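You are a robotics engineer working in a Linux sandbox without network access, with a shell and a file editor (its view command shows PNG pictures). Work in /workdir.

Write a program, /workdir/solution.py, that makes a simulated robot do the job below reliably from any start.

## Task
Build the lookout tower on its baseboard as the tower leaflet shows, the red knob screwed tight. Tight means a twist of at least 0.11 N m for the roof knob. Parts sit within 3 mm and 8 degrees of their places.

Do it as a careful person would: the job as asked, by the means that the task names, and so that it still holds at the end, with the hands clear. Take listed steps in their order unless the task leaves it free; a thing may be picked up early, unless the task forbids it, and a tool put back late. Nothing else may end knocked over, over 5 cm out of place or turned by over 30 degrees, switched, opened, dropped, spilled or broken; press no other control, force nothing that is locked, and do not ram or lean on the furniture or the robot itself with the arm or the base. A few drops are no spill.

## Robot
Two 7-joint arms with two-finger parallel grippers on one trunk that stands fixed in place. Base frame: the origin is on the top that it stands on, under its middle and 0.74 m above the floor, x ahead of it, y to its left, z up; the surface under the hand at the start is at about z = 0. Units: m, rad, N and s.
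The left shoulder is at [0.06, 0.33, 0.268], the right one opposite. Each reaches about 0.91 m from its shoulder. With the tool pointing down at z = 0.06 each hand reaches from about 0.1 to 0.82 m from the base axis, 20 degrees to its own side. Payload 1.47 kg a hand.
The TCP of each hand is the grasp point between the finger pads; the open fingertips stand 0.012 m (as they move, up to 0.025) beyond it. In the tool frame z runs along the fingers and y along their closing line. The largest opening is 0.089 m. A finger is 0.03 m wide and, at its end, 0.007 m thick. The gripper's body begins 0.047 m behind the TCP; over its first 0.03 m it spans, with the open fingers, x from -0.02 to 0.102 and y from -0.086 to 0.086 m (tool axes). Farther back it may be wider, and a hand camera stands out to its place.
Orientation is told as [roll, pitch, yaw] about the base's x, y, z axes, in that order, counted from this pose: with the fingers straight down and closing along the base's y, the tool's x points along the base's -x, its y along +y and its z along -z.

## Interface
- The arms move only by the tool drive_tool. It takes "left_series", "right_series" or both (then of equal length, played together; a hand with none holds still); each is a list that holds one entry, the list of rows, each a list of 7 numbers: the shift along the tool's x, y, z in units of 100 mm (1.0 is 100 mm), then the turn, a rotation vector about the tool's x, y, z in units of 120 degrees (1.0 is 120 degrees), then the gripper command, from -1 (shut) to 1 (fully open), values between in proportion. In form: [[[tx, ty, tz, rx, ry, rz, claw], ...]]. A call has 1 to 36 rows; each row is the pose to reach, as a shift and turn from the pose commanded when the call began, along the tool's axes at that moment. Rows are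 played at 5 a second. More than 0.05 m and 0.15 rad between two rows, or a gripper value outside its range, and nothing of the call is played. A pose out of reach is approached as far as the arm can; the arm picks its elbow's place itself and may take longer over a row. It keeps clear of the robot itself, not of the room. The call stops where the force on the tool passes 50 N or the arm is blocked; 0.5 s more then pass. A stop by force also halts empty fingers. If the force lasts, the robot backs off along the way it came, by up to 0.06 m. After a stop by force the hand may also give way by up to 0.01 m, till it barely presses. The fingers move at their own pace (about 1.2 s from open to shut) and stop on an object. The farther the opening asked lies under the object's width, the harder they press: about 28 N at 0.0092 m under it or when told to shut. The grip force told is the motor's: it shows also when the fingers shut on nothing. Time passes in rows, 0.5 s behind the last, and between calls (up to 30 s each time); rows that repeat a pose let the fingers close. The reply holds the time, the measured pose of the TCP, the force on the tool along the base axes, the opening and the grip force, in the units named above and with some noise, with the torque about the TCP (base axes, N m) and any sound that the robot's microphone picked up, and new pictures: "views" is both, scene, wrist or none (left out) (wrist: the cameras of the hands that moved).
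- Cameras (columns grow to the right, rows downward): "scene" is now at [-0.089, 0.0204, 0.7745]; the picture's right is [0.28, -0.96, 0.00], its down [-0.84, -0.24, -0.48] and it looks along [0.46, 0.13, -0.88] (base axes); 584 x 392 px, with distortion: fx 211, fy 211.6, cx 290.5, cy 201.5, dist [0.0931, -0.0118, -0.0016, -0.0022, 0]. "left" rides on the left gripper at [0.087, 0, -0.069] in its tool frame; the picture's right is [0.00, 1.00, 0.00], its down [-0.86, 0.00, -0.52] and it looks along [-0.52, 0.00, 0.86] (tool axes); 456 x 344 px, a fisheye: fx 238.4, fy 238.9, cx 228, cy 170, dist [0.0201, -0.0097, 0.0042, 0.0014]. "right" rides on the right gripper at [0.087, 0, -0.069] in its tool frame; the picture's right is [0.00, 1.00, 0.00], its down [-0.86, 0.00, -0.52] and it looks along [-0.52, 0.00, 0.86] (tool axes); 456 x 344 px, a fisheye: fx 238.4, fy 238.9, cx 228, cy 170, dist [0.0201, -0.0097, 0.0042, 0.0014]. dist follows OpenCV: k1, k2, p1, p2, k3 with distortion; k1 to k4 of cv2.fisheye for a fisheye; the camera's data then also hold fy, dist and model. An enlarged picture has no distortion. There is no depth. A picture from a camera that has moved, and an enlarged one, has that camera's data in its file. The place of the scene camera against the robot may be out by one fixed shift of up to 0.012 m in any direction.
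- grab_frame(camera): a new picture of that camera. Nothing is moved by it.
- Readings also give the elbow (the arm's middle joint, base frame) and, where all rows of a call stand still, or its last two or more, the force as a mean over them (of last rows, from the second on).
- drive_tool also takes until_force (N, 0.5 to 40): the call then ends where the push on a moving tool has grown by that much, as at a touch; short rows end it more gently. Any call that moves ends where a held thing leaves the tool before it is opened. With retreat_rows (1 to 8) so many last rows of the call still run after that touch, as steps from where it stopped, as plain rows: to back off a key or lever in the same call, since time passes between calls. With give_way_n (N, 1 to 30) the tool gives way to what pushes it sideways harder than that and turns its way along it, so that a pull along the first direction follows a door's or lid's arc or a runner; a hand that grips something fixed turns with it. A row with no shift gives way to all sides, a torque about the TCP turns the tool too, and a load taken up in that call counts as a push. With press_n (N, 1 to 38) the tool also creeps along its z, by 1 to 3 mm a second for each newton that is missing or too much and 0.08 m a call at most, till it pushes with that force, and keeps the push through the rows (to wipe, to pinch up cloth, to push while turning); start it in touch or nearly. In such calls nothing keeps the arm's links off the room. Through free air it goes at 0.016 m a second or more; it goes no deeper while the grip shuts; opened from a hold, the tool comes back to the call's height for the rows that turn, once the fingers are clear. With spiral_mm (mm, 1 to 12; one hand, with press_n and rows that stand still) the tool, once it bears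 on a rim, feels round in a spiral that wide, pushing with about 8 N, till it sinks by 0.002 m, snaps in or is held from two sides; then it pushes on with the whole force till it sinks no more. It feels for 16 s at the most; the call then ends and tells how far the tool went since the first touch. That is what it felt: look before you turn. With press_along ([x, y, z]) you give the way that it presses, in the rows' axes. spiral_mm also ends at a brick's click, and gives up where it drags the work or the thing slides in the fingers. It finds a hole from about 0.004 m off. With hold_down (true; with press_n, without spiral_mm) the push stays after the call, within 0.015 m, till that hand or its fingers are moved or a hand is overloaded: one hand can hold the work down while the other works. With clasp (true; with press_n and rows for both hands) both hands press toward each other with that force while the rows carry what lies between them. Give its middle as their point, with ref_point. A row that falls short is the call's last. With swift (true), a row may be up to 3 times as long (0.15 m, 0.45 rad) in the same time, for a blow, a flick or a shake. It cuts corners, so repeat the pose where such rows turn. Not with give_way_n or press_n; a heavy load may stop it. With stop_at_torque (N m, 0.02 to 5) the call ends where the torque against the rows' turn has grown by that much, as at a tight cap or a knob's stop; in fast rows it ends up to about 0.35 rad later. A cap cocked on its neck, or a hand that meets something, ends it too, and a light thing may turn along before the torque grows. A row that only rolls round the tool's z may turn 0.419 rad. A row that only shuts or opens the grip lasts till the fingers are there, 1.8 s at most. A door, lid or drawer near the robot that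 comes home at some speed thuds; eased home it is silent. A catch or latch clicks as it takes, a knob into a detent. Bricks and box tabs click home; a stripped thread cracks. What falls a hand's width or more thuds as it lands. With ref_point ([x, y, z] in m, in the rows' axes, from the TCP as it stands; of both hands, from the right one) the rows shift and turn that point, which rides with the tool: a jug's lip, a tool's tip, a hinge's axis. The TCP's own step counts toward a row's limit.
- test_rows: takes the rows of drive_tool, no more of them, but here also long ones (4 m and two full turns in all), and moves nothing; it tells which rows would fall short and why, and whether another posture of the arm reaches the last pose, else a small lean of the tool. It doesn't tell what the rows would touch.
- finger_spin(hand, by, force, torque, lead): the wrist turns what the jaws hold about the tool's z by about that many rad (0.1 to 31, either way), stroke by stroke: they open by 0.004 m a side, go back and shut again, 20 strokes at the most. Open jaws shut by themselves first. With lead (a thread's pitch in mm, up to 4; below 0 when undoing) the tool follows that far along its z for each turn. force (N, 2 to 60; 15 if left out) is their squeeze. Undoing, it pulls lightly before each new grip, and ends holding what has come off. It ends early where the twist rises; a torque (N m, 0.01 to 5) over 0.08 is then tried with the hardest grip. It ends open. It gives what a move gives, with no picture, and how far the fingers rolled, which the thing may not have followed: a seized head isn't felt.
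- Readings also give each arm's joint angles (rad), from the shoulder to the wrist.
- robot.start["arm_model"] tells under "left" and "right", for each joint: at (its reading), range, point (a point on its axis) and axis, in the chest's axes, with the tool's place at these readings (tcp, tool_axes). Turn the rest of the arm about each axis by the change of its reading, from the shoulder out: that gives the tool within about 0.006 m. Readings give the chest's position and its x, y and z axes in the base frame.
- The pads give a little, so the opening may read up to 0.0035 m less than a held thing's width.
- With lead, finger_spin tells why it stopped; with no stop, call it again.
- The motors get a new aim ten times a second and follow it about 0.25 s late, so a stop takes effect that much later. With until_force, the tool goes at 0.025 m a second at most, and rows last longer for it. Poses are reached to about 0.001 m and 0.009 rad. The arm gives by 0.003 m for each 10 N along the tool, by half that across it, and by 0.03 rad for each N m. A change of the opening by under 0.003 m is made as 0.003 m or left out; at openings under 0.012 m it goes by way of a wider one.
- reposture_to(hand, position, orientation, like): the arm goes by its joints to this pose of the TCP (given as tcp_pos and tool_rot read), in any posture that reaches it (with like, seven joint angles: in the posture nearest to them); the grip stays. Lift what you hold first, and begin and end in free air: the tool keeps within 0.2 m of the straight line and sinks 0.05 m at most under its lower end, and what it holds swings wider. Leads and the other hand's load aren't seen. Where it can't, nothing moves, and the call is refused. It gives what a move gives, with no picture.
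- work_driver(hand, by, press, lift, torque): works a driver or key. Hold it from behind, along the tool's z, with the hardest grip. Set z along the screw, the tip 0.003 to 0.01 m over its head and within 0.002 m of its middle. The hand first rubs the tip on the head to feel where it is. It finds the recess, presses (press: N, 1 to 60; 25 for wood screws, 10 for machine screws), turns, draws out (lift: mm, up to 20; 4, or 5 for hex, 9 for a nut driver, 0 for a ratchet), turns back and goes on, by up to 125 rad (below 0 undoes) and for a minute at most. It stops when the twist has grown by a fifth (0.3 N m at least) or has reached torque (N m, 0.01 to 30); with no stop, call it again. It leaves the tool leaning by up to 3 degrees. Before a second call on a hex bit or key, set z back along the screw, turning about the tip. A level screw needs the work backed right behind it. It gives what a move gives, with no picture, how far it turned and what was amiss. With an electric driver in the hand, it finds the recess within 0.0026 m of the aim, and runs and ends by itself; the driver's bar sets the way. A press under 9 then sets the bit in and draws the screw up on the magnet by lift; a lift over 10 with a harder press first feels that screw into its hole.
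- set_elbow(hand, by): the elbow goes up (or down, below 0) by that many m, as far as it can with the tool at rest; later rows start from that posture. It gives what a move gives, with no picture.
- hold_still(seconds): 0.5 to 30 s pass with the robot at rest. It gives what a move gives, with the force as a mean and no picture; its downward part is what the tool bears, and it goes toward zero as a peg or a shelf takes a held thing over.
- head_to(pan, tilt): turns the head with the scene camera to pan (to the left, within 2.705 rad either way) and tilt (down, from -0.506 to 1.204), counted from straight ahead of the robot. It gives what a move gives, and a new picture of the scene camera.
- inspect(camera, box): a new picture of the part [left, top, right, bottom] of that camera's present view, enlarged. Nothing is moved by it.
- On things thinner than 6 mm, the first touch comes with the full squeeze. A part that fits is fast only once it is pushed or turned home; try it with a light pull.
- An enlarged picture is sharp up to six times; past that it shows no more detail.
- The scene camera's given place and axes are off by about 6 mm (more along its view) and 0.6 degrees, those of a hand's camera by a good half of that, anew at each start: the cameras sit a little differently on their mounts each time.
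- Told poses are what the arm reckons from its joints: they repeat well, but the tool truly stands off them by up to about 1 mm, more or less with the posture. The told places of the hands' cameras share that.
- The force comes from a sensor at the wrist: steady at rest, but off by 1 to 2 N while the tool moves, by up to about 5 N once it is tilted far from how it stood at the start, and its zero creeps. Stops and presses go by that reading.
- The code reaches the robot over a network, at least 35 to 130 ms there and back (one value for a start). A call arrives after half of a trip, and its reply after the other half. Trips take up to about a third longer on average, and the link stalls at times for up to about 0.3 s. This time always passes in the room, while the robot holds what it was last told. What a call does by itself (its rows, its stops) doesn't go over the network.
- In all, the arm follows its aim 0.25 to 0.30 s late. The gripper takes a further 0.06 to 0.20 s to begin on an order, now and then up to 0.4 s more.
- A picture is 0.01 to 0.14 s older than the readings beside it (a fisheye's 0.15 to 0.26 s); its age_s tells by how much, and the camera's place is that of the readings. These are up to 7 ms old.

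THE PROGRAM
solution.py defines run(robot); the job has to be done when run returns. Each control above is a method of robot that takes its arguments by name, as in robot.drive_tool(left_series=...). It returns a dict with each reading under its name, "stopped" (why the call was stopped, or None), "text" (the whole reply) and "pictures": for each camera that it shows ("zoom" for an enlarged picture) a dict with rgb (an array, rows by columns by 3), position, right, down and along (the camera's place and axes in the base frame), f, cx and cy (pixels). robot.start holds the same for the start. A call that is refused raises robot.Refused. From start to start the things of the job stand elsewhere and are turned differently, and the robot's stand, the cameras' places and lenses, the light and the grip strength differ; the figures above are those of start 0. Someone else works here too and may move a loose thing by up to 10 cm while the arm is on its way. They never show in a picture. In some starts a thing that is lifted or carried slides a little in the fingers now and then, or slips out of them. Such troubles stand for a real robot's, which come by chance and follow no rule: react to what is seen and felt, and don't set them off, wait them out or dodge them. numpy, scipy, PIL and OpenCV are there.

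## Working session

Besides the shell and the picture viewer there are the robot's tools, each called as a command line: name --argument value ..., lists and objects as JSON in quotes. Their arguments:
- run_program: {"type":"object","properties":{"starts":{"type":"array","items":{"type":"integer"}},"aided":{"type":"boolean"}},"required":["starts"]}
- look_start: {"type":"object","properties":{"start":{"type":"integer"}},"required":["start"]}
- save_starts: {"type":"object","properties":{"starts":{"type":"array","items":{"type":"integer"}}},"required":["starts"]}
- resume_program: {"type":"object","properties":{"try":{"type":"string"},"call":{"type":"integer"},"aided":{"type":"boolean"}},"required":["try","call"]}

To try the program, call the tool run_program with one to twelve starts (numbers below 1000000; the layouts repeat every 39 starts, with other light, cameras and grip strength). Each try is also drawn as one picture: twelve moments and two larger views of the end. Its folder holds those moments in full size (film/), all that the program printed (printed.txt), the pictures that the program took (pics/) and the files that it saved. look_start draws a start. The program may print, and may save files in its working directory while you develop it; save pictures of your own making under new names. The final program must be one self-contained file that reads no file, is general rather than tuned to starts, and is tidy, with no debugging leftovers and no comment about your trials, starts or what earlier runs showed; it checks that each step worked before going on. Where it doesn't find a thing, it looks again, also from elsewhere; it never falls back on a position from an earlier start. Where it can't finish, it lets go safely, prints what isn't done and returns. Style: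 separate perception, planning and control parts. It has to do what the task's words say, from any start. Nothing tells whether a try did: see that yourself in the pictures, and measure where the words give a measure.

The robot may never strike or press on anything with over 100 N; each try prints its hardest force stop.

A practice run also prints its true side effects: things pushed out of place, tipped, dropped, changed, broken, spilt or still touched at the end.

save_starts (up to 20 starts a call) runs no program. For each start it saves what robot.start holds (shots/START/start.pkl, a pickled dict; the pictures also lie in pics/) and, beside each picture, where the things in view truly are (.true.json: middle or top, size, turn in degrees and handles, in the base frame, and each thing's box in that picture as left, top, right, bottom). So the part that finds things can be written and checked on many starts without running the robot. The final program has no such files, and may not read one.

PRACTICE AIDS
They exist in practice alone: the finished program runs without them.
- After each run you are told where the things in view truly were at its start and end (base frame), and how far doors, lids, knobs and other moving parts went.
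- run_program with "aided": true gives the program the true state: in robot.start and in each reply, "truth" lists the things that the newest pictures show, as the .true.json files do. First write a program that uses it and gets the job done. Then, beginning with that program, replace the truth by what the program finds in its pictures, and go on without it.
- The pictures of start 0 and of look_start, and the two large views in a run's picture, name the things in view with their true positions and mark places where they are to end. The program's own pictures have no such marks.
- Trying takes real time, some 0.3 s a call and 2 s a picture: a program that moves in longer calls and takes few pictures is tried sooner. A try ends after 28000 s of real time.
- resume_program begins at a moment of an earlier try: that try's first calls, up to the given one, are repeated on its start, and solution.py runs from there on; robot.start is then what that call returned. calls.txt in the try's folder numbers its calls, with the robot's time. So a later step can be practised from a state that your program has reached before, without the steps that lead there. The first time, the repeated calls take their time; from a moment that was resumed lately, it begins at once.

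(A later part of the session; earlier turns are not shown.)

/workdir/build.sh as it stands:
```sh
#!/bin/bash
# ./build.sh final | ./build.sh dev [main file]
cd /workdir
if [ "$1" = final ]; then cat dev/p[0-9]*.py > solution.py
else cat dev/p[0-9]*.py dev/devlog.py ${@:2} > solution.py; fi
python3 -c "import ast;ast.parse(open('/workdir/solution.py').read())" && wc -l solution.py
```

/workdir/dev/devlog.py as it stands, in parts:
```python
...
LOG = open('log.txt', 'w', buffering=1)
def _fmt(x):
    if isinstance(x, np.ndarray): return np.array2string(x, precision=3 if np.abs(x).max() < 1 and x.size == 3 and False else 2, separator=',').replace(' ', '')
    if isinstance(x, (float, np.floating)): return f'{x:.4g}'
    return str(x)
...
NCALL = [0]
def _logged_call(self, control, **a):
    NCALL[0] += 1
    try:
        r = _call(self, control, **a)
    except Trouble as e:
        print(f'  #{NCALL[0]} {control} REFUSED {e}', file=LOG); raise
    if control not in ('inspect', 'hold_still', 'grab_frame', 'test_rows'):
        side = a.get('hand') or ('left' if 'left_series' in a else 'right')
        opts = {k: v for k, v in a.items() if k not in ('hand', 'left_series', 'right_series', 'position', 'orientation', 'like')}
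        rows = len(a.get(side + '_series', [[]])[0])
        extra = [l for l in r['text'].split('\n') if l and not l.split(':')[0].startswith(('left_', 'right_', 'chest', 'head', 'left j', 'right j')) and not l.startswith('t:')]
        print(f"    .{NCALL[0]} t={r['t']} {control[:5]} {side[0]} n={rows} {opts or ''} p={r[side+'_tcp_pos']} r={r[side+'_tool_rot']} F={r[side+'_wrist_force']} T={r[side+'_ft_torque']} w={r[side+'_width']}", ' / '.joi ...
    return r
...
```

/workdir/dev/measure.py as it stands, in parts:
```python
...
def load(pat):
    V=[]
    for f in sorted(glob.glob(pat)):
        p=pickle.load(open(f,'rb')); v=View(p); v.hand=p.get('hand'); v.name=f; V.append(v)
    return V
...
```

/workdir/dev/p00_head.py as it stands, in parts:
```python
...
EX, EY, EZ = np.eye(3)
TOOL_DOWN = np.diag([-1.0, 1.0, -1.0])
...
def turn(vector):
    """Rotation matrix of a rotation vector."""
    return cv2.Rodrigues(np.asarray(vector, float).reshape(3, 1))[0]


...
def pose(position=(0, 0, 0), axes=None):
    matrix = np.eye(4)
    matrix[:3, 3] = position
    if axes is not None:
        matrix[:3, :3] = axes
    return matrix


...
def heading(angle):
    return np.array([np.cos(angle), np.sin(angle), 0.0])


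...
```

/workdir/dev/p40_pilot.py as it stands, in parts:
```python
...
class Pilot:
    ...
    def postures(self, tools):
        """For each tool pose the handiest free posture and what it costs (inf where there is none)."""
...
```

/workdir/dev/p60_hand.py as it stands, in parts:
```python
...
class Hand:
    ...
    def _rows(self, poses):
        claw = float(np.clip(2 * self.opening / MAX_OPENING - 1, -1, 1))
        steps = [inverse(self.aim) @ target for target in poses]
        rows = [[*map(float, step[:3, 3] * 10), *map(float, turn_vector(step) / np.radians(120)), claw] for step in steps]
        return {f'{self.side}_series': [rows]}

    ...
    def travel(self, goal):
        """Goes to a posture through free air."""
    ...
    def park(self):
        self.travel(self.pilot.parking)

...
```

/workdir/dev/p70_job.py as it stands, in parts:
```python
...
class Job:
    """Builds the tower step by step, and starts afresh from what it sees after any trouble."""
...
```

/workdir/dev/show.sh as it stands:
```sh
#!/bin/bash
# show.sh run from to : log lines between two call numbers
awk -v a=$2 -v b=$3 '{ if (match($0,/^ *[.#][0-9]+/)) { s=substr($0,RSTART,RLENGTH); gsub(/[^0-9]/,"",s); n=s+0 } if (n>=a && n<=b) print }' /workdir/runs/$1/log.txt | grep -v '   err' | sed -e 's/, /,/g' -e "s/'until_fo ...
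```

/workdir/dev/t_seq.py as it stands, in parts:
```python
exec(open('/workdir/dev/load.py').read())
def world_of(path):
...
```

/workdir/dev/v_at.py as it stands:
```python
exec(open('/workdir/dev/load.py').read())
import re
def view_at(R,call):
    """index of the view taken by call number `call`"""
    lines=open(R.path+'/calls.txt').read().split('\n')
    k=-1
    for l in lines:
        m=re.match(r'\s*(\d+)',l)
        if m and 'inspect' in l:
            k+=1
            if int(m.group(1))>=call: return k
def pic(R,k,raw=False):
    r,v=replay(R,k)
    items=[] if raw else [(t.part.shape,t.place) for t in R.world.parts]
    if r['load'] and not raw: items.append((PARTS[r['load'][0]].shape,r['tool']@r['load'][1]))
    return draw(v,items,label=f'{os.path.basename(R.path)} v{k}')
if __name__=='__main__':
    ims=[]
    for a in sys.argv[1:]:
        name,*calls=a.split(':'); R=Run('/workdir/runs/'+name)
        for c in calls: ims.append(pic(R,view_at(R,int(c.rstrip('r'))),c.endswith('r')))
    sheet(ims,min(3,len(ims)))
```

run_program --starts '[17,30,11,12,3,7,13,25,32,33,37,9]'

```text
start 17: the program ran to its end; ended at 1104 s after 491 calls; force stops 0; side effects: none; picture: runs/019_start17/film.png
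truly, at the start (base frame, m): tower baseboard middle [0.259, 0.005, 0.018], turned -14.0 degrees; tower leg middle [0.179, 0.381, 0.067], turned -90.0 degrees; tower leg middle [0.179, 0.319, 0.067], turned -90.0 degrees; tower leg middle [0.18, 0.257, 0.067], turned -90.0 degrees; tower leg middle [0.18, 0.195, 0.067], turned -90.0 degrees; brace frame middle [0.319, 0.339, 0.022], turned -90.0 degrees; tower platform middle [0.187, -0.228, 0.061], turned 96.0 degrees; lookout room middle [0.241, -0.487, 0.029], turned 107.0 degrees; tower roof middle [0.386, -0.229, 0.026], turned 21.0 degrees; toy ladder middle [0.232, 0.223, 0.077], turned -31.0 degrees; roof knob middle [0.27, -0.357, 0.021], turned 140.0 degrees; tower leaflet middle [0.589, -0.259, 0.133], turned -90.0 degrees; lookout board middle [0.3, -0.352, 0.005], turned -101.0 degrees; steamer leaflet middle [0.604, 0.185, 0.133], turned -90.0 degrees; trestle board middle [0.269, 0.288, 0.009], turned -90.0 degrees
truly, at the end (base frame, m): tower baseboard middle [0.259, 0.004, 0.018], turned -14.0 degrees; tower leg middle [0.219, -0.008, 0.079], turned -144.0 degrees; tower leg middle [0.306, 0.045, 0.079], turned -33.0 degrees; tower leg middle [0.236, 0.062, 0.079], turned -127.0 degrees; tower leg middle [0.289, -0.025, 0.079], turned 50.0 degrees; brace frame middle [0.262, 0.019, 0.074], turned -14.0 degrees; tower platform middle [0.262, 0.019, 0.178], turned -14.0 degrees; lookout room middle [0.262, 0.019, 0.16], turned 77.0 degrees; tower roof middle [0.262, 0.019, 0.2], turned -103.0 degrees; toy ladder middle [0.246, -0.047, 0.089], turned 166.0 degrees; roof knob middle [0.262, 0.019, 0.234], turned 90.0 degrees; long notched log middle [0.372, -0.749, 0.145], turned -91.0 degrees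; short rough log middle [0.172, -0.75, 0.137], turned -92.0 degrees; long rough log middle [0.218, -0.77, 0.137], turned -91.0 degrees; shortest rough log middle [0.125, -0.74, 0.137], turned -90.0 degrees; mitre lock knob middle [0.017, -0.72, 0.187], turned to -0.0 degrees (shut 0.0, open 120.0)
truly, parts that move: mitre lock knob turns from 0 (shut) to 120 (open) degrees: -0 at the start, -0 to -0 on the way, -0 at the end
The tower is built.
calls 491 pics 112 cpu 102

start 30: the program ran to its end; ended at 783 s after 407 calls; force stops 0; side effects: none; picture: runs/019_start30/film.png
truly, at the start (base frame, m): tower baseboard middle [0.283, -0.067, 0.018], turned 159.0 degrees; tower leg middle [0.188, 0.402, 0.067], turned -94.0 degrees; tower leg middle [0.184, 0.341, 0.067], turned -94.0 degrees; tower leg middle [0.18, 0.279, 0.067], turned -94.0 degrees; tower leg middle [0.176, 0.217, 0.067], turned -94.0 degrees; brace frame middle [0.325, 0.35, 0.022], turned -94.0 degrees; tower platform middle [0.218, -0.307, 0.061], turned 25.0 degrees; lookout room middle [0.437, -0.443, 0.031], turned -148.0 degrees; tower roof middle [0.445, -0.288, 0.027], turned -91.0 degrees; toy ladder middle [0.221, 0.186, 0.077], turned -54.0 degrees; roof knob middle [0.22, -0.478, 0.021], turned 76.0 degrees; long rough log middle [0.218, -0.77, 0.137], turned -91.0 degrees; short rough log middle [0.172, -0.75, 0.137], turned -91.0 degrees; shortest rough log middle [0.125, -0.74, 0.137], turned -90.0 degrees; longest rough log middle [0.305, -0.8, 0.137], turned -89.0 degrees; long notched log middle [0.372, -0.749, 0.145], turned -90.0 degrees
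truly, at the end (base frame, m): tower baseboard middle [0.283, -0.067, 0.018], turned 159.0 degrees; tower leg middle [0.324, -0.06, 0.079], turned -119.0 degrees; tower leg middle [0.163, 0.331, 0.067], turned -117.0 degrees; tower leg middle [0.257, -0.035, 0.079], turned -19.0 degrees; tower leg middle [0.231, -0.102, 0.079], turned -61.0 degrees; brace frame middle [0.142, 0.101, 0.005], turned -180.0 degrees; tower platform middle [0.218, -0.307, 0.061], turned 25.0 degrees; lookout room middle [0.437, -0.443, 0.031], turned -148.0 degrees; tower roof middle [0.445, -0.288, 0.027], turned -91.0 degrees; toy ladder middle [0.221, 0.186, 0.077], turned -54.0 degrees; roof knob middle [0.22, -0.478, 0.021], turned 76.0 degrees; long notched log middle [0.372, -0.749, 0.145], turned -90.0 degrees; short rough log middle [0.172, -0.75, 0.137], turned -91.0 degrees; long rough log middle [0.218, -0.77, 0.137], turned -91.0 degrees; shortest rough log middle [0.125, -0.74, 0.137], turned -90.0 degrees; mitre lock knob middle [0.017, -0.72, 0.187], turned to -0.0 degrees (shut 0.0, open 120.0)
truly, parts that move: mitre lock knob turns from 0 (shut) to 120 (open) degrees: -0 at the start, -0 to -0 on the way, -0 at the end
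leg 2: the leg slipped out of the fingers
leg 3: the arm cannot get down there and up again
leg 3: the arm cannot get down there and up again
leg 4: the arm cannot get down there and up again
leg 4: something has been moved
leg 4: the arm cannot get down there and up again
leg 4: the arm cannot get down there and up again
leg 4: the arm cannot get down there and up again
leg 4: the arm cannot get down there and up again
leg 4: the arm cannot get down there and up again
leg 4: the arm cannot get down there and up again
leg 4: the arm cannot get down there and up again
leg 4: the arm cannot get down there and up again
leg 4: the arm cannot get down there and up again
Giving up: the leg 4 could not be fitted
Not done: leg 4, brace frame, platform, lookout room, roof, knob, ladder
calls 407 pics 100 cpu 184

start 11: the program ran to its end; ended at 1077 s after 469 calls; force stops 0; side effects: none; picture: runs/019_start11/film.png
truly, at the start (base frame, m): tower baseboard middle [0.302, -0.036, 0.018], turned -136.0 degrees; tower leg middle [0.249, 0.383, 0.067], turned -94.0 degrees; tower leg middle [0.244, 0.321, 0.067], turned -94.0 degrees; tower leg middle [0.24, 0.259, 0.067], turned -94.0 degrees; tower leg middle [0.236, 0.197, 0.067], turned -94.0 degrees; brace frame middle [0.385, 0.33, 0.022], turned -94.0 degrees; tower platform middle [0.249, -0.263, 0.061], turned -143.0 degrees; lookout room middle [0.174, -0.446, 0.029], turned -158.0 degrees; tower roof middle [0.427, -0.499, 0.027], turned -157.0 degrees; toy ladder middle [0.194, 0.258, 0.077], turned 102.0 degrees; roof knob middle [0.3, -0.44, 0.021], turned 21.0 degrees; steamer leaflet middle [0.604, 0.185, 0.133], turned -90.0 degrees; lookout board middle [0.329, -0.364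, 0.005], turned -94.0 degrees; tower leaflet middle [0.599, -0.279, 0.133], turned -91.0 degrees; long notched log middle [0.407, -0.75, 0.145], turned -91.0 degrees; long notched log middle [0.442, -0.75, 0.145], turned -90.0 degrees
truly, at the end (base frame, m): tower baseboard middle [0.302, -0.036, 0.018], turned -136.0 degrees; tower leg middle [0.262, -0.047, 0.079], turned -170.0 degrees; tower leg middle [0.363, -0.048, 0.079], turned 134.0 degrees; tower leg middle [0.312, -0.098, 0.079], turned 158.0 degrees; tower leg middle [0.313, 0.004, 0.079], turned -33.0 degrees; brace frame middle [0.313, -0.047, 0.074], turned -135.0 degrees; tower platform middle [0.312, -0.048, 0.178], turned 135.0 degrees; lookout room middle [0.312, -0.047, 0.16], turned 135.0 degrees; tower roof middle [0.312, -0.047, 0.2], turned 45.0 degrees; toy ladder middle [0.265, 0.002, 0.089], turned -136.0 degrees; roof knob middle [0.312, -0.048, 0.234], turned 116.0 degrees; long notched log middle [0.372, -0.749, 0.145], turned -90.0 degrees; short rough log middle [0.172, -0.75, 0.137], turned -91.0 degrees; long rough log middle [0.218, -0.77, 0.137], turned -91.0 degrees; shortest rough log middle [0.125, -0.74, 0.137], turned -90.0 degrees; mitre lock knob middle [0.017, -0.72, 0.187], turned to -0.0 degrees (shut 0.0, open 120.0)
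truly, parts that move: mitre lock knob turns from 0 (shut) to 120 (open) degrees: -0 at the start, -0 to -0 on the way, -0 at the end; mitre gauge head turns from 0 (shut) to 60 (open) degrees: -0 at the start, -0 to -0 on the way, -0 at the end
knob: the knob is not where it was
The tower is built.
calls 469 pics 111 cpu 114

start 12: the program ran to its end; ended at 1164 s after 521 calls; force stops 0; side effects: none; picture: runs/019_start12/film.png
truly, at the start (base frame, m): tower baseboard middle [0.272, 0.035, 0.018], turned 66.0 degrees; tower leg middle [0.234, 0.485, 0.067], turned -93.0 degrees; tower leg middle [0.231, 0.423, 0.067], turned -93.0 degrees; tower leg middle [0.228, 0.361, 0.067], turned -93.0 degrees; tower leg middle [0.225, 0.299, 0.067], turned -93.0 degrees; brace frame middle [0.372, 0.435, 0.022], turned -93.0 degrees; tower platform middle [0.184, -0.212, 0.06], turned -157.0 degrees; lookout room middle [0.208, -0.379, 0.031], turned 156.0 degrees; tower roof middle [0.34, -0.194, 0.027], turned -176.0 degrees; toy ladder middle [0.197, 0.174, 0.007], turned 168.0 degrees; roof knob middle [0.336, -0.392, 0.021], turned 98.0 degrees; tower leaflet middle [0.603, -0.185, 0.133], turned -90.0 degrees; steamer leaflet middle [0.604, 0.285, 0.133], turned -90.0 degrees; lookout board middle [0.333, -0.292, 0.005], turned -91.0 degrees; trestle board middle [0.319, 0.387, 0.009], turned -93.0 degrees
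truly, at the end (base frame, m): tower baseboard middle [0.272, 0.035, 0.018], turned 66.0 degrees; tower leg middle [0.276, -0.007, 0.079], turned -174.0 degrees; tower leg middle [0.305, 0.059, 0.079], turned -41.0 degrees; tower leg middle [0.239, 0.088, 0.079], turned -150.0 degrees; tower leg middle [0.211, 0.022, 0.079], turned -134.0 degrees; brace frame middle [0.258, 0.041, 0.074], turned -114.0 degrees; tower platform middle [0.258, 0.04, 0.178], turned 156.0 degrees; lookout room middle [0.258, 0.04, 0.16], turned 66.0 degrees; tower roof middle [0.258, 0.04, 0.2], turned -114.0 degrees; toy ladder middle [0.32, 0.014, 0.089], turned 66.0 degrees; roof knob middle [0.258, 0.04, 0.234], turned 119.0 degrees; long notched log middle [0.372, -0.649, 0.145], turned -91.0 degrees; short rough log middle [0.172, -0.65, 0.137], turned -92.0 degrees; long rough log middle [0.218, -0.67, 0.137], turned -91.0 degrees; shortest rough log middle [0.125, -0.64, 0.137], turned -90.0 degrees; long notched log middle [0.407, -0.65, 0.145], turned -91.0 degrees
truly, parts that move: mitre gauge head turns from 0 (shut) to 60 (open) degrees: -0 at the start, -0 to -0 on the way, -0 at the end
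leg 1: the ladder is not where it was
The tower is built.
calls 521 pics 126 cpu 134

start 3: the program ran to its end; ended at 1009 s after 458 calls; force stops 0; side effects: none; picture: runs/019_start3/film.png
truly, at the start (base frame, m): tower baseboard middle [0.351, 0.082, 0.018], turned 18.0 degrees; tower leg middle [0.229, 0.508, 0.067], turned -89.0 degrees; tower leg middle [0.23, 0.446, 0.067], turned -89.0 degrees; tower leg middle [0.231, 0.384, 0.067], turned -89.0 degrees; tower leg middle [0.232, 0.322, 0.067], turned -89.0 degrees; brace frame middle [0.37, 0.467, 0.022], turned -89.0 degrees; tower platform middle [0.214, -0.204, 0.061], turned 139.0 degrees; lookout room middle [0.346, -0.396, 0.029], turned 176.0 degrees; tower roof middle [0.417, -0.193, 0.027], turned -115.0 degrees; toy ladder middle [0.346, 0.371, 0.077], turned 128.0 degrees; roof knob middle [0.345, -0.277, 0.021], turned 83.0 degrees; steamer leaflet middle [0.604, 0.285, 0.133], turned -90.0 degrees; trestle board middle [0.32, 0.417, 0.009], turned -89.0 degrees; tower leaflet middle [0.597, -0.163, 0.133], turned -89.0 degrees; lookout board middle [0.29, -0.238, 0.005], turned -103.0 degrees
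truly, at the end (base frame, m): tower baseboard middle [0.351, 0.081, 0.018], turned 18.0 degrees; tower leg middle [0.324, 0.05, 0.079], turned 88.0 degrees; tower leg middle [0.392, 0.073, 0.079], turned -108.0 degrees; tower leg middle [0.37, 0.141, 0.079], turned -86.0 degrees; tower leg middle [0.302, 0.119, 0.079], turned -48.0 degrees; brace frame middle [0.347, 0.095, 0.074], turned 18.0 degrees; tower platform middle [0.347, 0.096, 0.178], turned 108.0 degrees; lookout room middle [0.346, 0.096, 0.16], turned -162.0 degrees; tower roof middle [0.346, 0.096, 0.2], turned -162.0 degrees; toy ladder middle [0.367, 0.031, 0.089], turned 18.0 degrees; roof knob middle [0.347, 0.096, 0.234], turned 36.0 degrees; long notched log middle [0.372, -0.649, 0.145], turned -91.0 degrees; short rough log middle [0.172, -0.65, 0.137], turned -92.0 degrees; long rough log middle [0.218, -0.67, 0.137], turned -91.0 degrees; shortest rough log middle [0.125, -0.64, 0.137], turned -90.0 degrees; long notched log middle [0.407, -0.65, 0.145], turned -91.0 degrees
truly, parts that move: mitre lock knob turns from 0 (shut) to 120 (open) degrees: -0 at the start, -0 to -0 on the way, -0 at the end
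lookout room: something has been moved
The tower is built.
calls 458 pics 112 cpu 95

start 7: the program ran to its end; ended at 988 s after 455 calls; force stops 0; side effects: none; picture: runs/019_start7/film.png
truly, at the start (base frame, m): tower baseboard middle [0.266, 0.129, 0.018], turned 102.0 degrees; tower leg middle [0.204, 0.564, 0.067], turned -88.0 degrees; tower leg middle [0.206, 0.502, 0.067], turned -88.0 degrees; tower leg middle [0.208, 0.44, 0.067], turned -88.0 degrees; tower leg middle [0.211, 0.378, 0.067], turned -88.0 degrees; brace frame middle [0.345, 0.526, 0.022], turned -88.0 degrees; tower platform middle [0.183, -0.127, 0.059], turned 90.0 degrees; lookout room middle [0.361, -0.047, 0.028], turned 43.0 degrees; tower roof middle [0.429, -0.176, 0.027], turned 8.0 degrees; toy ladder middle [0.331, 0.357, 0.077], turned 19.0 degrees; roof knob middle [0.344, -0.219, 0.021], turned 140.0 degrees; tower leaflet middle [0.604, -0.075, 0.133], turned -90.0 degrees; lookout board middle [0.335, -0.193, 0.005], turned -93.0 degrees; steamer leaflet middle [0.604, 0.385, 0.133], turned -90.0 degrees; trestle board middle [0.297, 0.474, 0.009], turned -88.0 degrees
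truly, at the end (base frame, m): tower baseboard middle [0.266, 0.129, 0.018], turned 102.0 degrees; tower leg middle [0.294, 0.098, 0.079], turned -144.0 degrees; tower leg middle [0.279, 0.168, 0.079], turned 124.0 degrees; tower leg middle [0.209, 0.154, 0.079], turned -177.0 degrees; tower leg middle [0.224, 0.083, 0.079], turned 152.0 degrees; brace frame middle [0.252, 0.126, 0.074], turned -168.0 degrees; tower platform middle [0.252, 0.125, 0.178], turned 12.0 degrees; lookout room middle [0.252, 0.125, 0.16], turned 12.0 degrees; tower roof middle [0.252, 0.125, 0.2], turned 12.0 degrees; toy ladder middle [0.318, 0.139, 0.089], turned 101.0 degrees; roof knob middle [0.252, 0.125, 0.234], turned 76.0 degrees; long rough log middle [0.218, -0.57, 0.137], turned -91.0 degrees; long notched log middle [0.372, -0.549, 0.145], turned -90.0 degrees; short rough log middle [0.172, -0.55, 0.137], turned -91.0 degrees; longest rough log middle [0.305, -0.6, 0.137], turned -89.0 degrees; long notched log middle [0.407, -0.55, 0.145], turned -91.0 degrees
platform: the platform is not where it was
The tower is built.
calls 455 pics 110 cpu 84

start 13: the program ran to its end; ended at 929 s after 418 calls; force stops 0; side effects: none; picture: runs/019_start13/film.png
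truly, at the start (base frame, m): tower baseboard middle [0.286, 0.112, 0.018], turned 67.0 degrees; tower leg middle [0.252, 0.532, 0.067], turned -104.0 degrees; tower leg middle [0.238, 0.472, 0.067], turned -104.0 degrees; tower leg middle [0.223, 0.411, 0.067], turned -104.0 degrees; tower leg middle [0.208, 0.351, 0.067], turned -104.0 degrees; brace frame middle [0.378, 0.457, 0.022], turned -104.0 degrees; tower platform middle [0.194, -0.127, 0.061], turned 134.0 degrees; lookout room middle [0.318, -0.319, 0.031], turned 135.0 degrees; tower roof middle [0.344, -0.144, 0.027], turned -106.0 degrees; toy ladder middle [0.424, 0.333, 0.077], turned -32.0 degrees; roof knob middle [0.453, -0.331, 0.018], turned -65.0 degrees; tower leaflet middle [0.597, -0.118, 0.133], turned -89.0 degrees; steamer leaflet middle [0.604, 0.335, 0.133], turned -90.0 degrees; trestle board middle [0.318, 0.42, 0.009], turned -104.0 degrees; lookout board middle [0.323, -0.213, 0.005], turned -81.0 degrees
truly, at the end (base frame, m): tower baseboard middle [0.286, 0.112, 0.018], turned 67.0 degrees; tower leg middle [0.292, 0.071, 0.079], turned -131.0 degrees; tower leg middle [0.319, 0.137, 0.079], turned 92.0 degrees; tower leg middle [0.253, 0.165, 0.079], turned -164.0 degrees; tower leg middle [0.225, 0.098, 0.079], turned -142.0 degrees; brace frame middle [0.272, 0.118, 0.074], turned 157.0 degrees; tower platform middle [0.272, 0.118, 0.178], turned 157.0 degrees; lookout room middle [0.273, 0.118, 0.16], turned -113.0 degrees; tower roof middle [0.273, 0.118, 0.2], turned -23.0 degrees; toy ladder middle [0.335, 0.092, 0.089], turned 67.0 degrees; roof knob middle [0.272, 0.118, 0.234], turned -53.0 degrees; long rough log middle [0.218, -0.62, 0.137], turned -91.0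 degrees; long notched log middle [0.372, -0.599, 0.145], turned -91.0 degrees; short rough log middle [0.172, -0.6, 0.137], turned -92.0 degrees; longest rough log middle [0.305, -0.65, 0.137], turned -89.0 degrees; shortest rough log middle [0.125, -0.59, 0.137], turned -90.0 degrees
The tower is built.
calls 418 pics 99 cpu 81

start 25: the program ran to its end; ended at 1233 s after 553 calls; force stops 0; side effects: none; picture: runs/019_start25/film.png
truly, at the start (base frame, m): tower baseboard middle [0.255, 0.227, 0.018], turned 4.0 degrees; tower leg middle [0.175, 0.585, 0.067], turned -76.0 degrees; tower leg middle [0.19, 0.524, 0.067], turned -76.0 degrees; tower leg middle [0.204, 0.464, 0.067], turned -76.0 degrees; tower leg middle [0.219, 0.404, 0.067], turned -76.0 degrees; brace frame middle [0.321, 0.576, 0.022], turned -76.0 degrees; tower platform middle [0.275, -0.03, 0.061], turned -91.0 degrees; lookout room middle [0.232, -0.243, 0.031], turned 13.0 degrees; tower roof middle [0.393, -0.12, 0.027], turned -108.0 degrees; toy ladder middle [0.363, 0.311, 0.007], turned -165.0 degrees; roof knob middle [0.418, -0.292, 0.015], turned -29.0 degrees; tower leaflet middle [0.6, -0.075, 0.133], turned -90.0 degrees; trestle board middle [0.284, 0.516, 0.009], turned -76.0 degrees; lookout board middle [0.304, -0.15, 0.005], turned -108.0 degrees
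truly, at the end (base frame, m): tower baseboard middle [0.255, 0.227, 0.018], turned 4.0 degrees; tower leg middle [0.221, 0.203, 0.079], turned -139.0 degrees; tower leg middle [0.293, 0.209, 0.079], turned -123.0 degrees; tower leg middle [0.287, 0.281, 0.079], turned -140.0 degrees; tower leg middle [0.215, 0.274, 0.079], turned -76.0 degrees; brace frame middle [0.254, 0.242, 0.074], turned -86.0 degrees; tower platform middle [0.255, 0.241, 0.178], turned 5.0 degrees; lookout room middle [0.255, 0.241, 0.16], turned -85.0 degrees; tower roof middle [0.255, 0.241, 0.2], turned -175.0 degrees; toy ladder middle [0.26, 0.174, 0.089], turned 4.0 degrees; roof knob middle [0.255, 0.241, 0.234], turned -102.0 degrees; long rough log middle [0.218, -0.57, 0.137], turned -91.0 degrees; long notched log middle [0.372, -0.549, 0.145], turned -90.0 degrees; short rough log middle [0.172, -0.55, 0.137], turned -91.0 degrees; longest rough log middle [0.305, -0.6, 0.137], turned -89.0 degrees; long notched log middle [0.407, -0.55, 0.145], turned -91.0 degrees
roof: the roof is not where it was
roof: the roof is not where it was
knob: the knob is not where it was
The tower is built.
calls 553 pics 131 cpu 150

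start 32: the program ran to its end; ended at 682 s after 390 calls; force stops 0; side effects: none; picture: runs/019_start32/film.png
truly, at the start (base frame, m): tower baseboard middle [0.313, 0.054, 0.018], turned -164.0 degrees; tower leg middle [0.178, 0.489, 0.067], turned -84.0 degrees; tower leg middle [0.185, 0.427, 0.067], turned -84.0 degrees; tower leg middle [0.191, 0.366, 0.067], turned -84.0 degrees; tower leg middle [0.197, 0.304, 0.067], turned -84.0 degrees; brace frame middle [0.322, 0.46, 0.022], turned -84.0 degrees; tower platform middle [0.264, -0.16, 0.061], turned 68.0 degrees; lookout room middle [0.312, -0.368, 0.031], turned -115.0 degrees; tower roof middle [0.196, -0.355, 0.026], turned -163.0 degrees; toy ladder middle [0.394, 0.338, 0.077], turned 42.0 degrees; roof knob middle [0.154, -0.295, 0.012], turned 118.0 degrees; tower leaflet middle [0.604, -0.175, 0.133], turned -90.0 degrees; steamer leaflet middle [0.604, 0.285, 0.133], turned -90.0 degrees; lookout board middle [0.344, -0.29, 0.005], turned -91.0 degrees; trestle board middle [0.277, 0.405, 0.009], turned -84.0 degrees
truly, at the end (base frame, m): tower baseboard middle [0.313, 0.054, 0.018], turned -164.0 degrees; tower leg middle [0.342, 0.085, 0.079], turned -108.0 degrees; tower leg middle [0.272, 0.065, 0.079], turned 150.0 degrees; tower leg middle [0.361, 0.015, 0.079], turned 108.0 degrees; tower leg middle [0.293, -0.005, 0.079], turned -166.0 degrees; brace frame middle [0.317, 0.04, 0.074], turned -164.0 degrees; tower platform middle [0.317, 0.04, 0.178], turned 106.0 degrees; lookout room middle [0.318, 0.04, 0.16], turned -74.0 degrees; tower roof middle [0.196, -0.355, 0.026], turned -163.0 degrees; toy ladder middle [0.394, 0.338, 0.077], turned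 42.0 degrees; roof knob middle [0.154, -0.295, 0.012], turned 118.0 degrees; long notched log middle [0.372, -0.649, 0.145], turned -91.0 degrees; short rough log middle [0.172, -0.65, 0.137], turned -92.0 degrees; long rough log middle [0.218, -0.67, 0.137], turned -91.0 degrees; shortest rough log middle [0.125, -0.64, 0.137], turned -90.0 degrees; long notched log middle [0.407, -0.65, 0.145], turned -91.0 degrees
truly, parts that move: mitre lock knob turns from 0 (shut) to 120 (open) degrees: -0 at the start, -0 to -0 on the way, -0 at the end; mitre gauge head turns from 0 (shut) to 60 (open) degrees: -0 at the start, -0 to -0 on the way, -0 at the end
lookout room: the lookout room is not where it was
roof: no way to take the roof
roof: no way to take the roof
roof: no way to take the roof
roof: no way to take the roof
roof: no way to take the roof
roof: no way to take the roof
roof: no way to take the roof
roof: no way to take the roof
roof: no way to take the roof
roof: no way to take the roof
roof: no way to take the roof
roof: no way to take the roof
Giving up: the roof could not be fitted
Not done: roof, knob, ladder
calls 390 pics 111 cpu 81

start 33: the program ran to its end; ended at 1348 s after 628 calls; force stops 0; side effects: none; picture: runs/019_start33/film.png
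truly, at the start (base frame, m): tower baseboard middle [0.284, 0.168, 0.018], turned 49.0 degrees; tower leg middle [0.248, 0.566, 0.067], turned -92.0 degrees; tower leg middle [0.246, 0.504, 0.067], turned -92.0 degrees; tower leg middle [0.243, 0.442, 0.067], turned -92.0 degrees; tower leg middle [0.241, 0.38, 0.067], turned -92.0 degrees; brace frame middle [0.386, 0.518, 0.022], turned -92.0 degrees; tower platform middle [0.182, -0.126, 0.061], turned -37.0 degrees; lookout room middle [0.214, -0.269, 0.031], turned -100.0 degrees; tower roof middle [0.386, -0.147, 0.027], turned -102.0 degrees; toy ladder middle [0.11, 0.552, 0.007], turned 66.0 degrees; roof knob middle [0.395, -0.075, 0.021], turned -89.0 degrees; tower leaflet middle [0.58, -0.07, 0.133], turned -93.0 degrees; lookout board middle [0.298, -0.174, 0.005], turned -91.0 degrees; trestle board middle [0.334, 0.47, 0.009], turned -92.0 degrees
truly, at the end (base frame, m): tower baseboard middle [0.284, 0.167, 0.018], turned 49.0 degrees; tower leg middle [0.222, 0.174, 0.079], turned 139.0 degrees; tower leg middle [0.276, 0.127, 0.079], turned 59.0 degrees; tower leg middle [0.323, 0.181, 0.079], turned -66.0 degrees; tower leg middle [0.269, 0.228, 0.079], turned -129.0 degrees; brace frame middle [0.273, 0.177, 0.074], turned -131.0 degrees; tower platform middle [0.273, 0.178, 0.178], turned -131.0 degrees; lookout room middle [0.273, 0.178, 0.16], turned 139.0 degrees; tower roof middle [0.273, 0.178, 0.2], turned -41.0 degrees; toy ladder middle [0.324, 0.132, 0.089], turned 49.0 degrees; roof knob middle [0.273, 0.178, 0.234], turned -40.0 degrees; long rough log middle [0.218, -0.57, 0.137], turned -91.0 degrees; long notched log middle [0.372, -0.549, 0.145], turned -90.0 degrees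; short rough log middle [0.172, -0.55, 0.137], turned -91.0 degrees; longest rough log middle [0.305, -0.6, 0.137], turned -89.0 degrees; long notched log middle [0.407, -0.55, 0.145], turned -91.0 degrees
truly, parts that move: mitre lock knob turns from 0 (shut) to 120 (open) degrees: -0 at the start, -0 to -0 on the way, -0 at the end; mitre gauge head turns from 0 (shut) to 60 (open) degrees: -0 at the start, -0 to -0 on the way, -0 at the end
leg 1: the leg slipped out of the fingers
leg 4: the leg slipped out of the fingers
ladder: the ladder slipped out of the fingers
The tower is built.
calls 628 pics 149 cpu 146

start 37: the program ran to its end; ended at 1229 s after 548 calls; force stops 0; side effects: none; picture: runs/019_start37/film.png
truly, at the start (base frame, m): tower baseboard middle [0.275, 0.07, 0.018], turned 164.0 degrees; tower leg middle [0.207, 0.444, 0.067], turned -93.0 degrees; tower leg middle [0.203, 0.382, 0.067], turned -93.0 degrees; tower leg middle [0.2, 0.32, 0.067], turned -93.0 degrees; tower leg middle [0.196, 0.258, 0.067], turned -93.0 degrees; brace frame middle [0.344, 0.394, 0.022], turned -93.0 degrees; tower platform middle [0.205, -0.203, 0.061], turned 12.0 degrees; lookout room middle [0.307, -0.399, 0.031], turned 122.0 degrees; tower roof middle [0.403, -0.156, 0.027], turned 14.0 degrees; toy ladder middle [0.238, 0.572, 0.007], turned 160.0 degrees; roof knob middle [0.439, -0.32, 0.021], turned -122.0 degrees; tower leaflet middle [0.598, -0.19, 0.133], turned -89.0 degrees; lookout board middle [0.332, -0.276, 0.005], turned -90.0 degrees; steamer leaflet middle [0.604, 0.285, 0.133], turned -90.0 degrees; trestle board middle [0.291, 0.346, 0.009], turned -93.0 degrees
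truly, at the end (base frame, m): tower baseboard middle [0.275, 0.07, 0.018], turned 164.0 degrees; tower leg middle [0.315, 0.08, 0.079], turned -153.0 degrees; tower leg middle [0.226, 0.031, 0.079], turned -142.0 degrees; tower leg middle [0.295, 0.011, 0.079], turned 157.0 degrees; tower leg middle [0.246, 0.1, 0.079], turned 178.0 degrees; brace frame middle [0.27, 0.056, 0.074], turned 164.0 degrees; tower platform middle [0.27, 0.056, 0.178], turned -16.0 degrees; lookout room middle [0.27, 0.056, 0.16], turned -106.0 degrees; tower roof middle [0.27, 0.056, 0.2], turned 74.0 degrees; toy ladder middle [0.29, 0.121, 0.089], turned 163.0 degrees; roof knob middle [0.27, 0.056, 0.234], turned -160.0 degrees; long notched log middle [0.372, -0.649, 0.145], turned -91.0 degrees; short rough log middle [0.172, -0.65, 0.137], turned -92.0 degrees; long rough log middle [0.218, -0.67, 0.137], turned -91.0 degrees; shortest rough log middle [0.125, -0.64, 0.137], turned -90.0 degrees; long notched log middle [0.407, -0.65, 0.145], turned -91.0 degrees
knob: the knob is not where it was
ladder: the ladder slipped out of the fingers
The tower is built.
calls 548 pics 131 cpu 195

start 9: the program ran to its end; ended at 1016 s after 454 calls; force stops 0; side effects: none; picture: runs/019_start9/film.png
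truly, at the start (base frame, m): tower baseboard middle [0.299, 0.022, 0.018], turned 137.0 degrees; tower leg middle [0.232, 0.387, 0.067], turned -93.0 degrees; tower leg middle [0.229, 0.326, 0.067], turned -93.0 degrees; tower leg middle [0.225, 0.264, 0.067], turned -93.0 degrees; tower leg middle [0.222, 0.202, 0.067], turned -93.0 degrees; brace frame middle [0.37, 0.337, 0.022], turned -93.0 degrees; tower platform middle [0.19, -0.234, 0.06], turned 50.0 degrees; lookout room middle [0.288, -0.444, 0.031], turned 162.0 degrees; tower roof middle [0.408, -0.186, 0.025], turned 93.0 degrees; toy ladder middle [0.436, 0.21, 0.077], turned -23.0 degrees; roof knob middle [0.339, -0.366, 0.021], turned -108.0 degrees; tower leaflet middle [0.604, -0.275, 0.133], turned -90.0 degrees; steamer leaflet middle [0.604, 0.185, 0.133], turned -90.0 degrees; lookout board middle [0.335, -0.326, 0.005], turned -92.0 degrees; trestle board middle [0.317, 0.289, 0.009], turned -93.0 degrees
truly, at the end (base frame, m): tower baseboard middle [0.299, 0.022, 0.018], turned 137.0 degrees; tower leg middle [0.287, 0.061, 0.079], turned 104.0 degrees; tower leg middle [0.291, -0.04, 0.079], turned -137.0 degrees; tower leg middle [0.238, 0.009, 0.079], turned -137.0 degrees; tower leg middle [0.34, 0.013, 0.079], turned -106.0 degrees; brace frame middle [0.289, 0.011, 0.074], turned 137.0 degrees; tower platform middle [0.289, 0.011, 0.178], turned -43.0 degrees; lookout room middle [0.289, 0.011, 0.16], turned 47.0 degrees; tower roof middle [0.289, 0.011, 0.2], turned -133.0 degrees; toy ladder middle [0.336, 0.06, 0.089], turned -42.0 degrees; roof knob middle [0.289, 0.011, 0.234], turned -2.0 degrees; long notched log middle [0.372, -0.749, 0.145], turned -91.0 degrees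; short rough log middle [0.172, -0.75, 0.137], turned -92.0 degrees; long rough log middle [0.218, -0.77, 0.137], turned -91.0 degrees; shortest rough log middle [0.125, -0.74, 0.137], turned -90.0 degrees; mitre lock knob middle [0.017, -0.72, 0.187], turned to -0.0 degrees (shut 0.0, open 120.0)
truly, parts that move: mitre lock knob turns from 0 (shut) to 120 (open) degrees: -0 at the start, -0 to -0 on the way, -0 at the end
lookout room: the lookout room is not where it was
The tower is built.
calls 454 pics 110 cpu 95
```

```bash
cd /workdir; grep -E 'transfer|TROUBLE|find|put down' runs/019_start30/log.txt | awk '{n=substr($1,2)+0} n>60' | cut -c1-170 | head -60; n=$(grep -m1 'cannot get down' runs/019_start30/log.txt | cut -d' ' -f1 | tr -d '#'); dev/show.sh 019_start30 $((n-2)) $n 200; grep -c test_rows runs/019_start30/calls.txt; grep test_rows runs/019_start30/calls.txt | head -3 | cut -c1-300
```

```text
#67 transfer leg 1 leg at [0.189 0.404 0.067] tilt 0 left 30deg/42/0.2>30deg/42/0.1
#102 transfer leg 2 leg at [0.184 0.342 0.067] tilt 0 left 30deg/42/0.4>30deg/42/0.1
#113 TROUBLE leg 2 the leg slipped out of the fingers
#124 find leg 0 False
#133 find leg 0.79 (array([0.1621, 0.333 , 0.0094]), np.float64(0.3380662183649777))
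#133 transfer leg 2 leg at [0.18  0.28  0.067] tilt 0 left 30deg/32/0.9>30deg/42/0.1
#163 transfer leg 3 leg at [0.162 0.333 0.067] tilt 0 left 30deg/42/2.2>30deg/42/0.1
#166 TROUBLE leg 3 the arm cannot get down there and up again
#175 transfer leg 3 leg at [0.163 0.333 0.067] tilt 0 left 30deg/42/3.8>30deg/42/0.1
#178 TROUBLE leg 3 the arm cannot get down there and up again
#187 transfer leg 3 leg at [0.175 0.219 0.067] tilt 0 left 45deg/32/1.6>45deg/42/0.1 REST[0.36 0.12]
#210 put down [0.1,-0.06,0.51]
#212 transfer leg 3 leg at [0.36  0.121 0.058] tilt 0 left 0deg/42/0.0>0deg/42/0.1
#242 transfer leg 4 leg at [0.162 0.333 0.067] tilt 0 left 45deg/42/2.6>45deg/42/0.1 REST[0.36 0.12]
#245 TROUBLE leg 4 the arm cannot get down there and up again
#254 transfer leg 4 brace frame at [0.325 0.352 0.022] tilt 1 left 1deg/52/0.2>0deg/52/1.7 REST[0.14 0.1 ]
#277 put down [0.59,-0.32,0.49]
#279 transfer leg 4 leg at [0.162 0.333 0.067] tilt 0 left 75deg/48/2.9>75deg/48/1.4 REST[0.36 0.26]
#285 TROUBLE leg 4 something has been moved
#297 find brace frame 0.94 (array([ 0.1415,  0.1018, -0.0016]), np.float64(0.3587692479480983))
#307 transfer leg 4 leg at [0.162 0.333 0.067] tilt 0 left 30deg/42/4.9>30deg/42/0.1
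#310 TROUBLE leg 4 the arm cannot get down there and up again
#319 transfer leg 4 leg at [0.163 0.333 0.067] tilt 0 left 30deg/42/6.2>30deg/42/0.1
#322 TROUBLE leg 4 the arm cannot get down there and up again
#331 transfer leg 4 leg at [0.163 0.333 0.067] tilt 0 left 30deg/42/7.3>30deg/42/0.1
#334 TROUBLE leg 4 the arm cannot get down there and up again
#343 transfer leg 4 leg at [0.162 0.333 0.067] tilt 0 left 30deg/42/8.0>30deg/42/0.1
#346 TROUBLE leg 4 the arm cannot get down there and up again
#355 transfer leg 4 leg at [0.163 0.333 0.067] tilt 0 left 30deg/42/9.2>30deg/42/0.1
#358 TROUBLE leg 4 the arm cannot get down there and up again
#367 transfer leg 4 leg at [0.162 0.333 0.067] tilt 0 left 30deg/42/10.0>30deg/42/0.1
#370 TROUBLE leg 4 the arm cannot get down there and up again
#379 transfer leg 4 leg at [0.163 0.333 0.067] tilt 0 left 30deg/42/11.1>30deg/42/0.1
#382 TROUBLE leg 4 the arm cannot get down there and up again
#391 transfer leg 4 leg at [0.162 0.333 0.067] tilt 0 left 30deg/42/11.8>30deg/42/0.1
#394 TROUBLE leg 4 the arm cannot get down there and up again
#403 transfer leg 4 leg at [0.162 0.333 0.067] tilt 0 left 30deg/42/12.9>30deg/42/0.1
#406 TROUBLE leg 4 the arm cannot get down there and up again
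    .164 t=320.9 drive l n=1  p=[0.2587,-0.0297,0.2869] r=[0.004,-0.541,-1.943] F=[0.1,-0.5,-0.9] T=[0.0,0.02,-0.03] w=0.0416 
    .165 t=323.7 repos l n=0  p=[0.246,0.332,0.2756] r=[0.0,-0.522,2.932] F=[0.8,-0.5,-0.4] T=[0.06,0.12,-0.02] w=0.0416 
#166 TROUBLE leg 3 the arm cannot get down there and up again
24
71 136.0 s test_rows
83 161.4 s test_rows
105 197.7 s test_rows
```

```bash
cd /workdir && grep -E 'transfer|TROUBLE|find|put down' runs/019_start32/log.txt | awk '{n=substr($1,2)+0} n>200' | cut -c1-170 | head -8; python3 dev/v_at.py 019_start32:383:386:389
```

```text
#227 transfer platform platform at [ 0.264 -0.16   0.061] tilt 0 right 0deg/40/0.4>0deg/40/0.0
#259 transfer lookout room lookout room at [ 0.311 -0.368  0.031] tilt 0 right 0deg/84/0.8>0deg/84/0.3
#268 TROUBLE lookout room the lookout room is not where it was
#279 find lookout room 0.86 (array([ 0.2961, -0.3167,  0.0091]), np.float64(0.30040651660936035))
#279 transfer lookout room lookout room at [ 0.296 -0.317  0.031] tilt 0 right 30deg/84/0.4>30deg/84/0.1
#310 TROUBLE roof no way to take the roof
#319 TROUBLE roof no way to take the roof
#326 TROUBLE roof no way to take the roof
```

View /tmp/m.png

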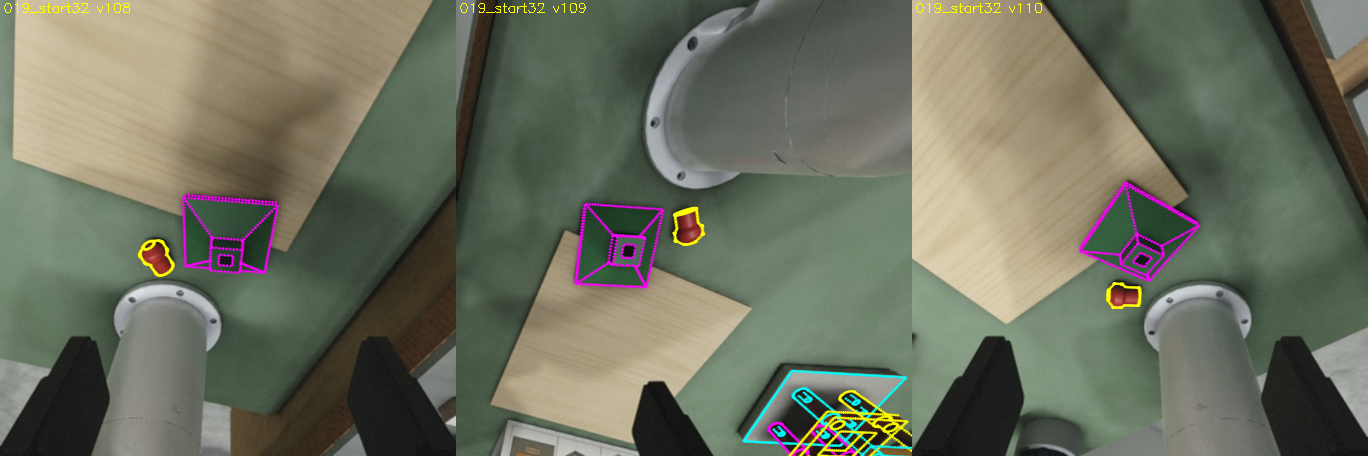

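```bash
cd /workdir && python3 - <<'EOF'
exec(open('/workdir/dev/load.py').read())
import re
s=open('/workdir/dev/devlog.py').read()
s=s.replace("""    if control not in ('inspect', 'hold_still', 'grab_frame', 'test_rows'):""","""    if control == 'test_rows' and 'every row' not in r['text']:
        print(f'#{NCALL[0]} TEST', r['text'][:400], _fmt(np.array(self.readings[('left' if 'left_series' in a else 'right') + '_joint angles'])), file=LOG)
    if control not in ('inspect', 'hold_still', 'grab_frame', 'test_rows'):""")
open('/workdir/dev/devlog.py','w').write(s)
EOF
cat > dev/m_self2.py <<'EOF'

def run(robot):
    start = pickle.load(open('/workdir/runs/019_start30/start.pkl', 'rb')) if 'pictures' not in robot.start or 'scene' not in robot.start['pictures'] else robot.start
    pickle.dump(start, open('start.pkl', 'wb'))
    job = Job(robot); H = job.hands; w = job.world
    out = []
    for side in ('left',):
        hand = H[side]; other = hand.other
        hand.park(); other.park()
        own = w.arms[side].shoulder
        for lean in np.radians([-15, -30, -45, -60, 30, 45, 60]):
          for twist in np.radians([0, 35, -35, 70]):
            axes = turn(EZ * ((np.pi if lean < 0 else 0) + twist)) @ turn(EY * lean) @ TOOL_DOWN
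            t0 = pose((0.30, 0.33, 0.3), axes)
            j, c = hand.pilot.postures([t0])
            if not np.isfinite(c[0]): continue
            try: hand.travel(j[0])
            except Trouble as e: print(e, file=LOG); continue
            for z in (0.025, 0.095, 0.16):
                targets = [pose([*(own + heading(0) * r)[:2], z], hand.aim[:3, :3]) for r in np.arange(0.24, 0.065, -0.005)]
                try:
                    r = robot.test_rows(**hand._rows(targets))
                except robot.Refused as e:
                    print('refused', e, file=LOG); continue
                out.append(dict(side=side, name='own', b=lean, yaw=twist, z=z, targets=targets, text=r['text'], joints={h.side: h.joints for h in H.values()}))
    pickle.dump(out, open('probe.pkl', 'wb'))
EOF
./build.sh dev dev/m_self2.py
```

```text
2685 solution.py
```

run_program --starts '[30]'

```text
start 30: the program ran to its end; ended at 73 s after 86 calls; force stops 0; side effects: none; picture: runs/020_start30/film.png
truly, at the start (base frame, m): tower baseboard middle [0.283, -0.067, 0.018], turned 159.0 degrees; tower leg middle [0.188, 0.402, 0.067], turned -94.0 degrees; tower leg middle [0.184, 0.341, 0.067], turned -94.0 degrees; tower leg middle [0.18, 0.279, 0.067], turned -94.0 degrees; tower leg middle [0.176, 0.217, 0.067], turned -94.0 degrees; brace frame middle [0.325, 0.35, 0.022], turned -94.0 degrees; tower platform middle [0.218, -0.307, 0.061], turned 25.0 degrees; lookout room middle [0.437, -0.443, 0.031], turned -148.0 degrees; tower roof middle [0.445, -0.288, 0.027], turned -91.0 degrees; toy ladder middle [0.221, 0.186, 0.077], turned -54.0 degrees; roof knob middle [0.22, -0.478, 0.021], turned 76.0 degrees; long rough log middle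 [0.218, -0.77, 0.137], turned -91.0 degrees; short rough log middle [0.172, -0.75, 0.137], turned -91.0 degrees; shortest rough log middle [0.125, -0.74, 0.137], turned -90.0 degrees; longest rough log middle [0.305, -0.8, 0.137], turned -89.0 degrees; long notched log middle [0.372, -0.749, 0.145], turned -90.0 degrees
truly, at the end (base frame, m): tower baseboard middle [0.283, -0.067, 0.018], turned 159.0 degrees; tower leg middle [0.188, 0.402, 0.067], turned -94.0 degrees; tower leg middle [0.184, 0.341, 0.067], turned -94.0 degrees; tower leg middle [0.18, 0.279, 0.067], turned -94.0 degrees; tower leg middle [0.176, 0.217, 0.067], turned -94.0 degrees; brace frame middle [0.325, 0.35, 0.022], turned -94.0 degrees; tower platform middle [0.218, -0.307, 0.061], turned 25.0 degrees; lookout room middle [0.437, -0.443, 0.031], turned -148.0 degrees; tower roof middle [0.445, -0.288, 0.027], turned -91.0 degrees; toy ladder middle [0.221, 0.186, 0.077], turned -54.0 degrees; roof knob middle [0.22, -0.478, 0.021], turned 76.0 degrees; trestle board middle [0.272, 0.304, 0.009], turned -94.0 degrees; steamer leaflet middle [0.604, 0.185, 0.133], turned -90.0 degrees; long notched log middle [0.372, -0.749, 0.145], turned -90.0 degrees; short rough log middle [0.172, -0.75, 0.137], turned -91.0 degrees; long rough log middle [0.218, -0.77, 0.137], turned -91.0 degrees
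```

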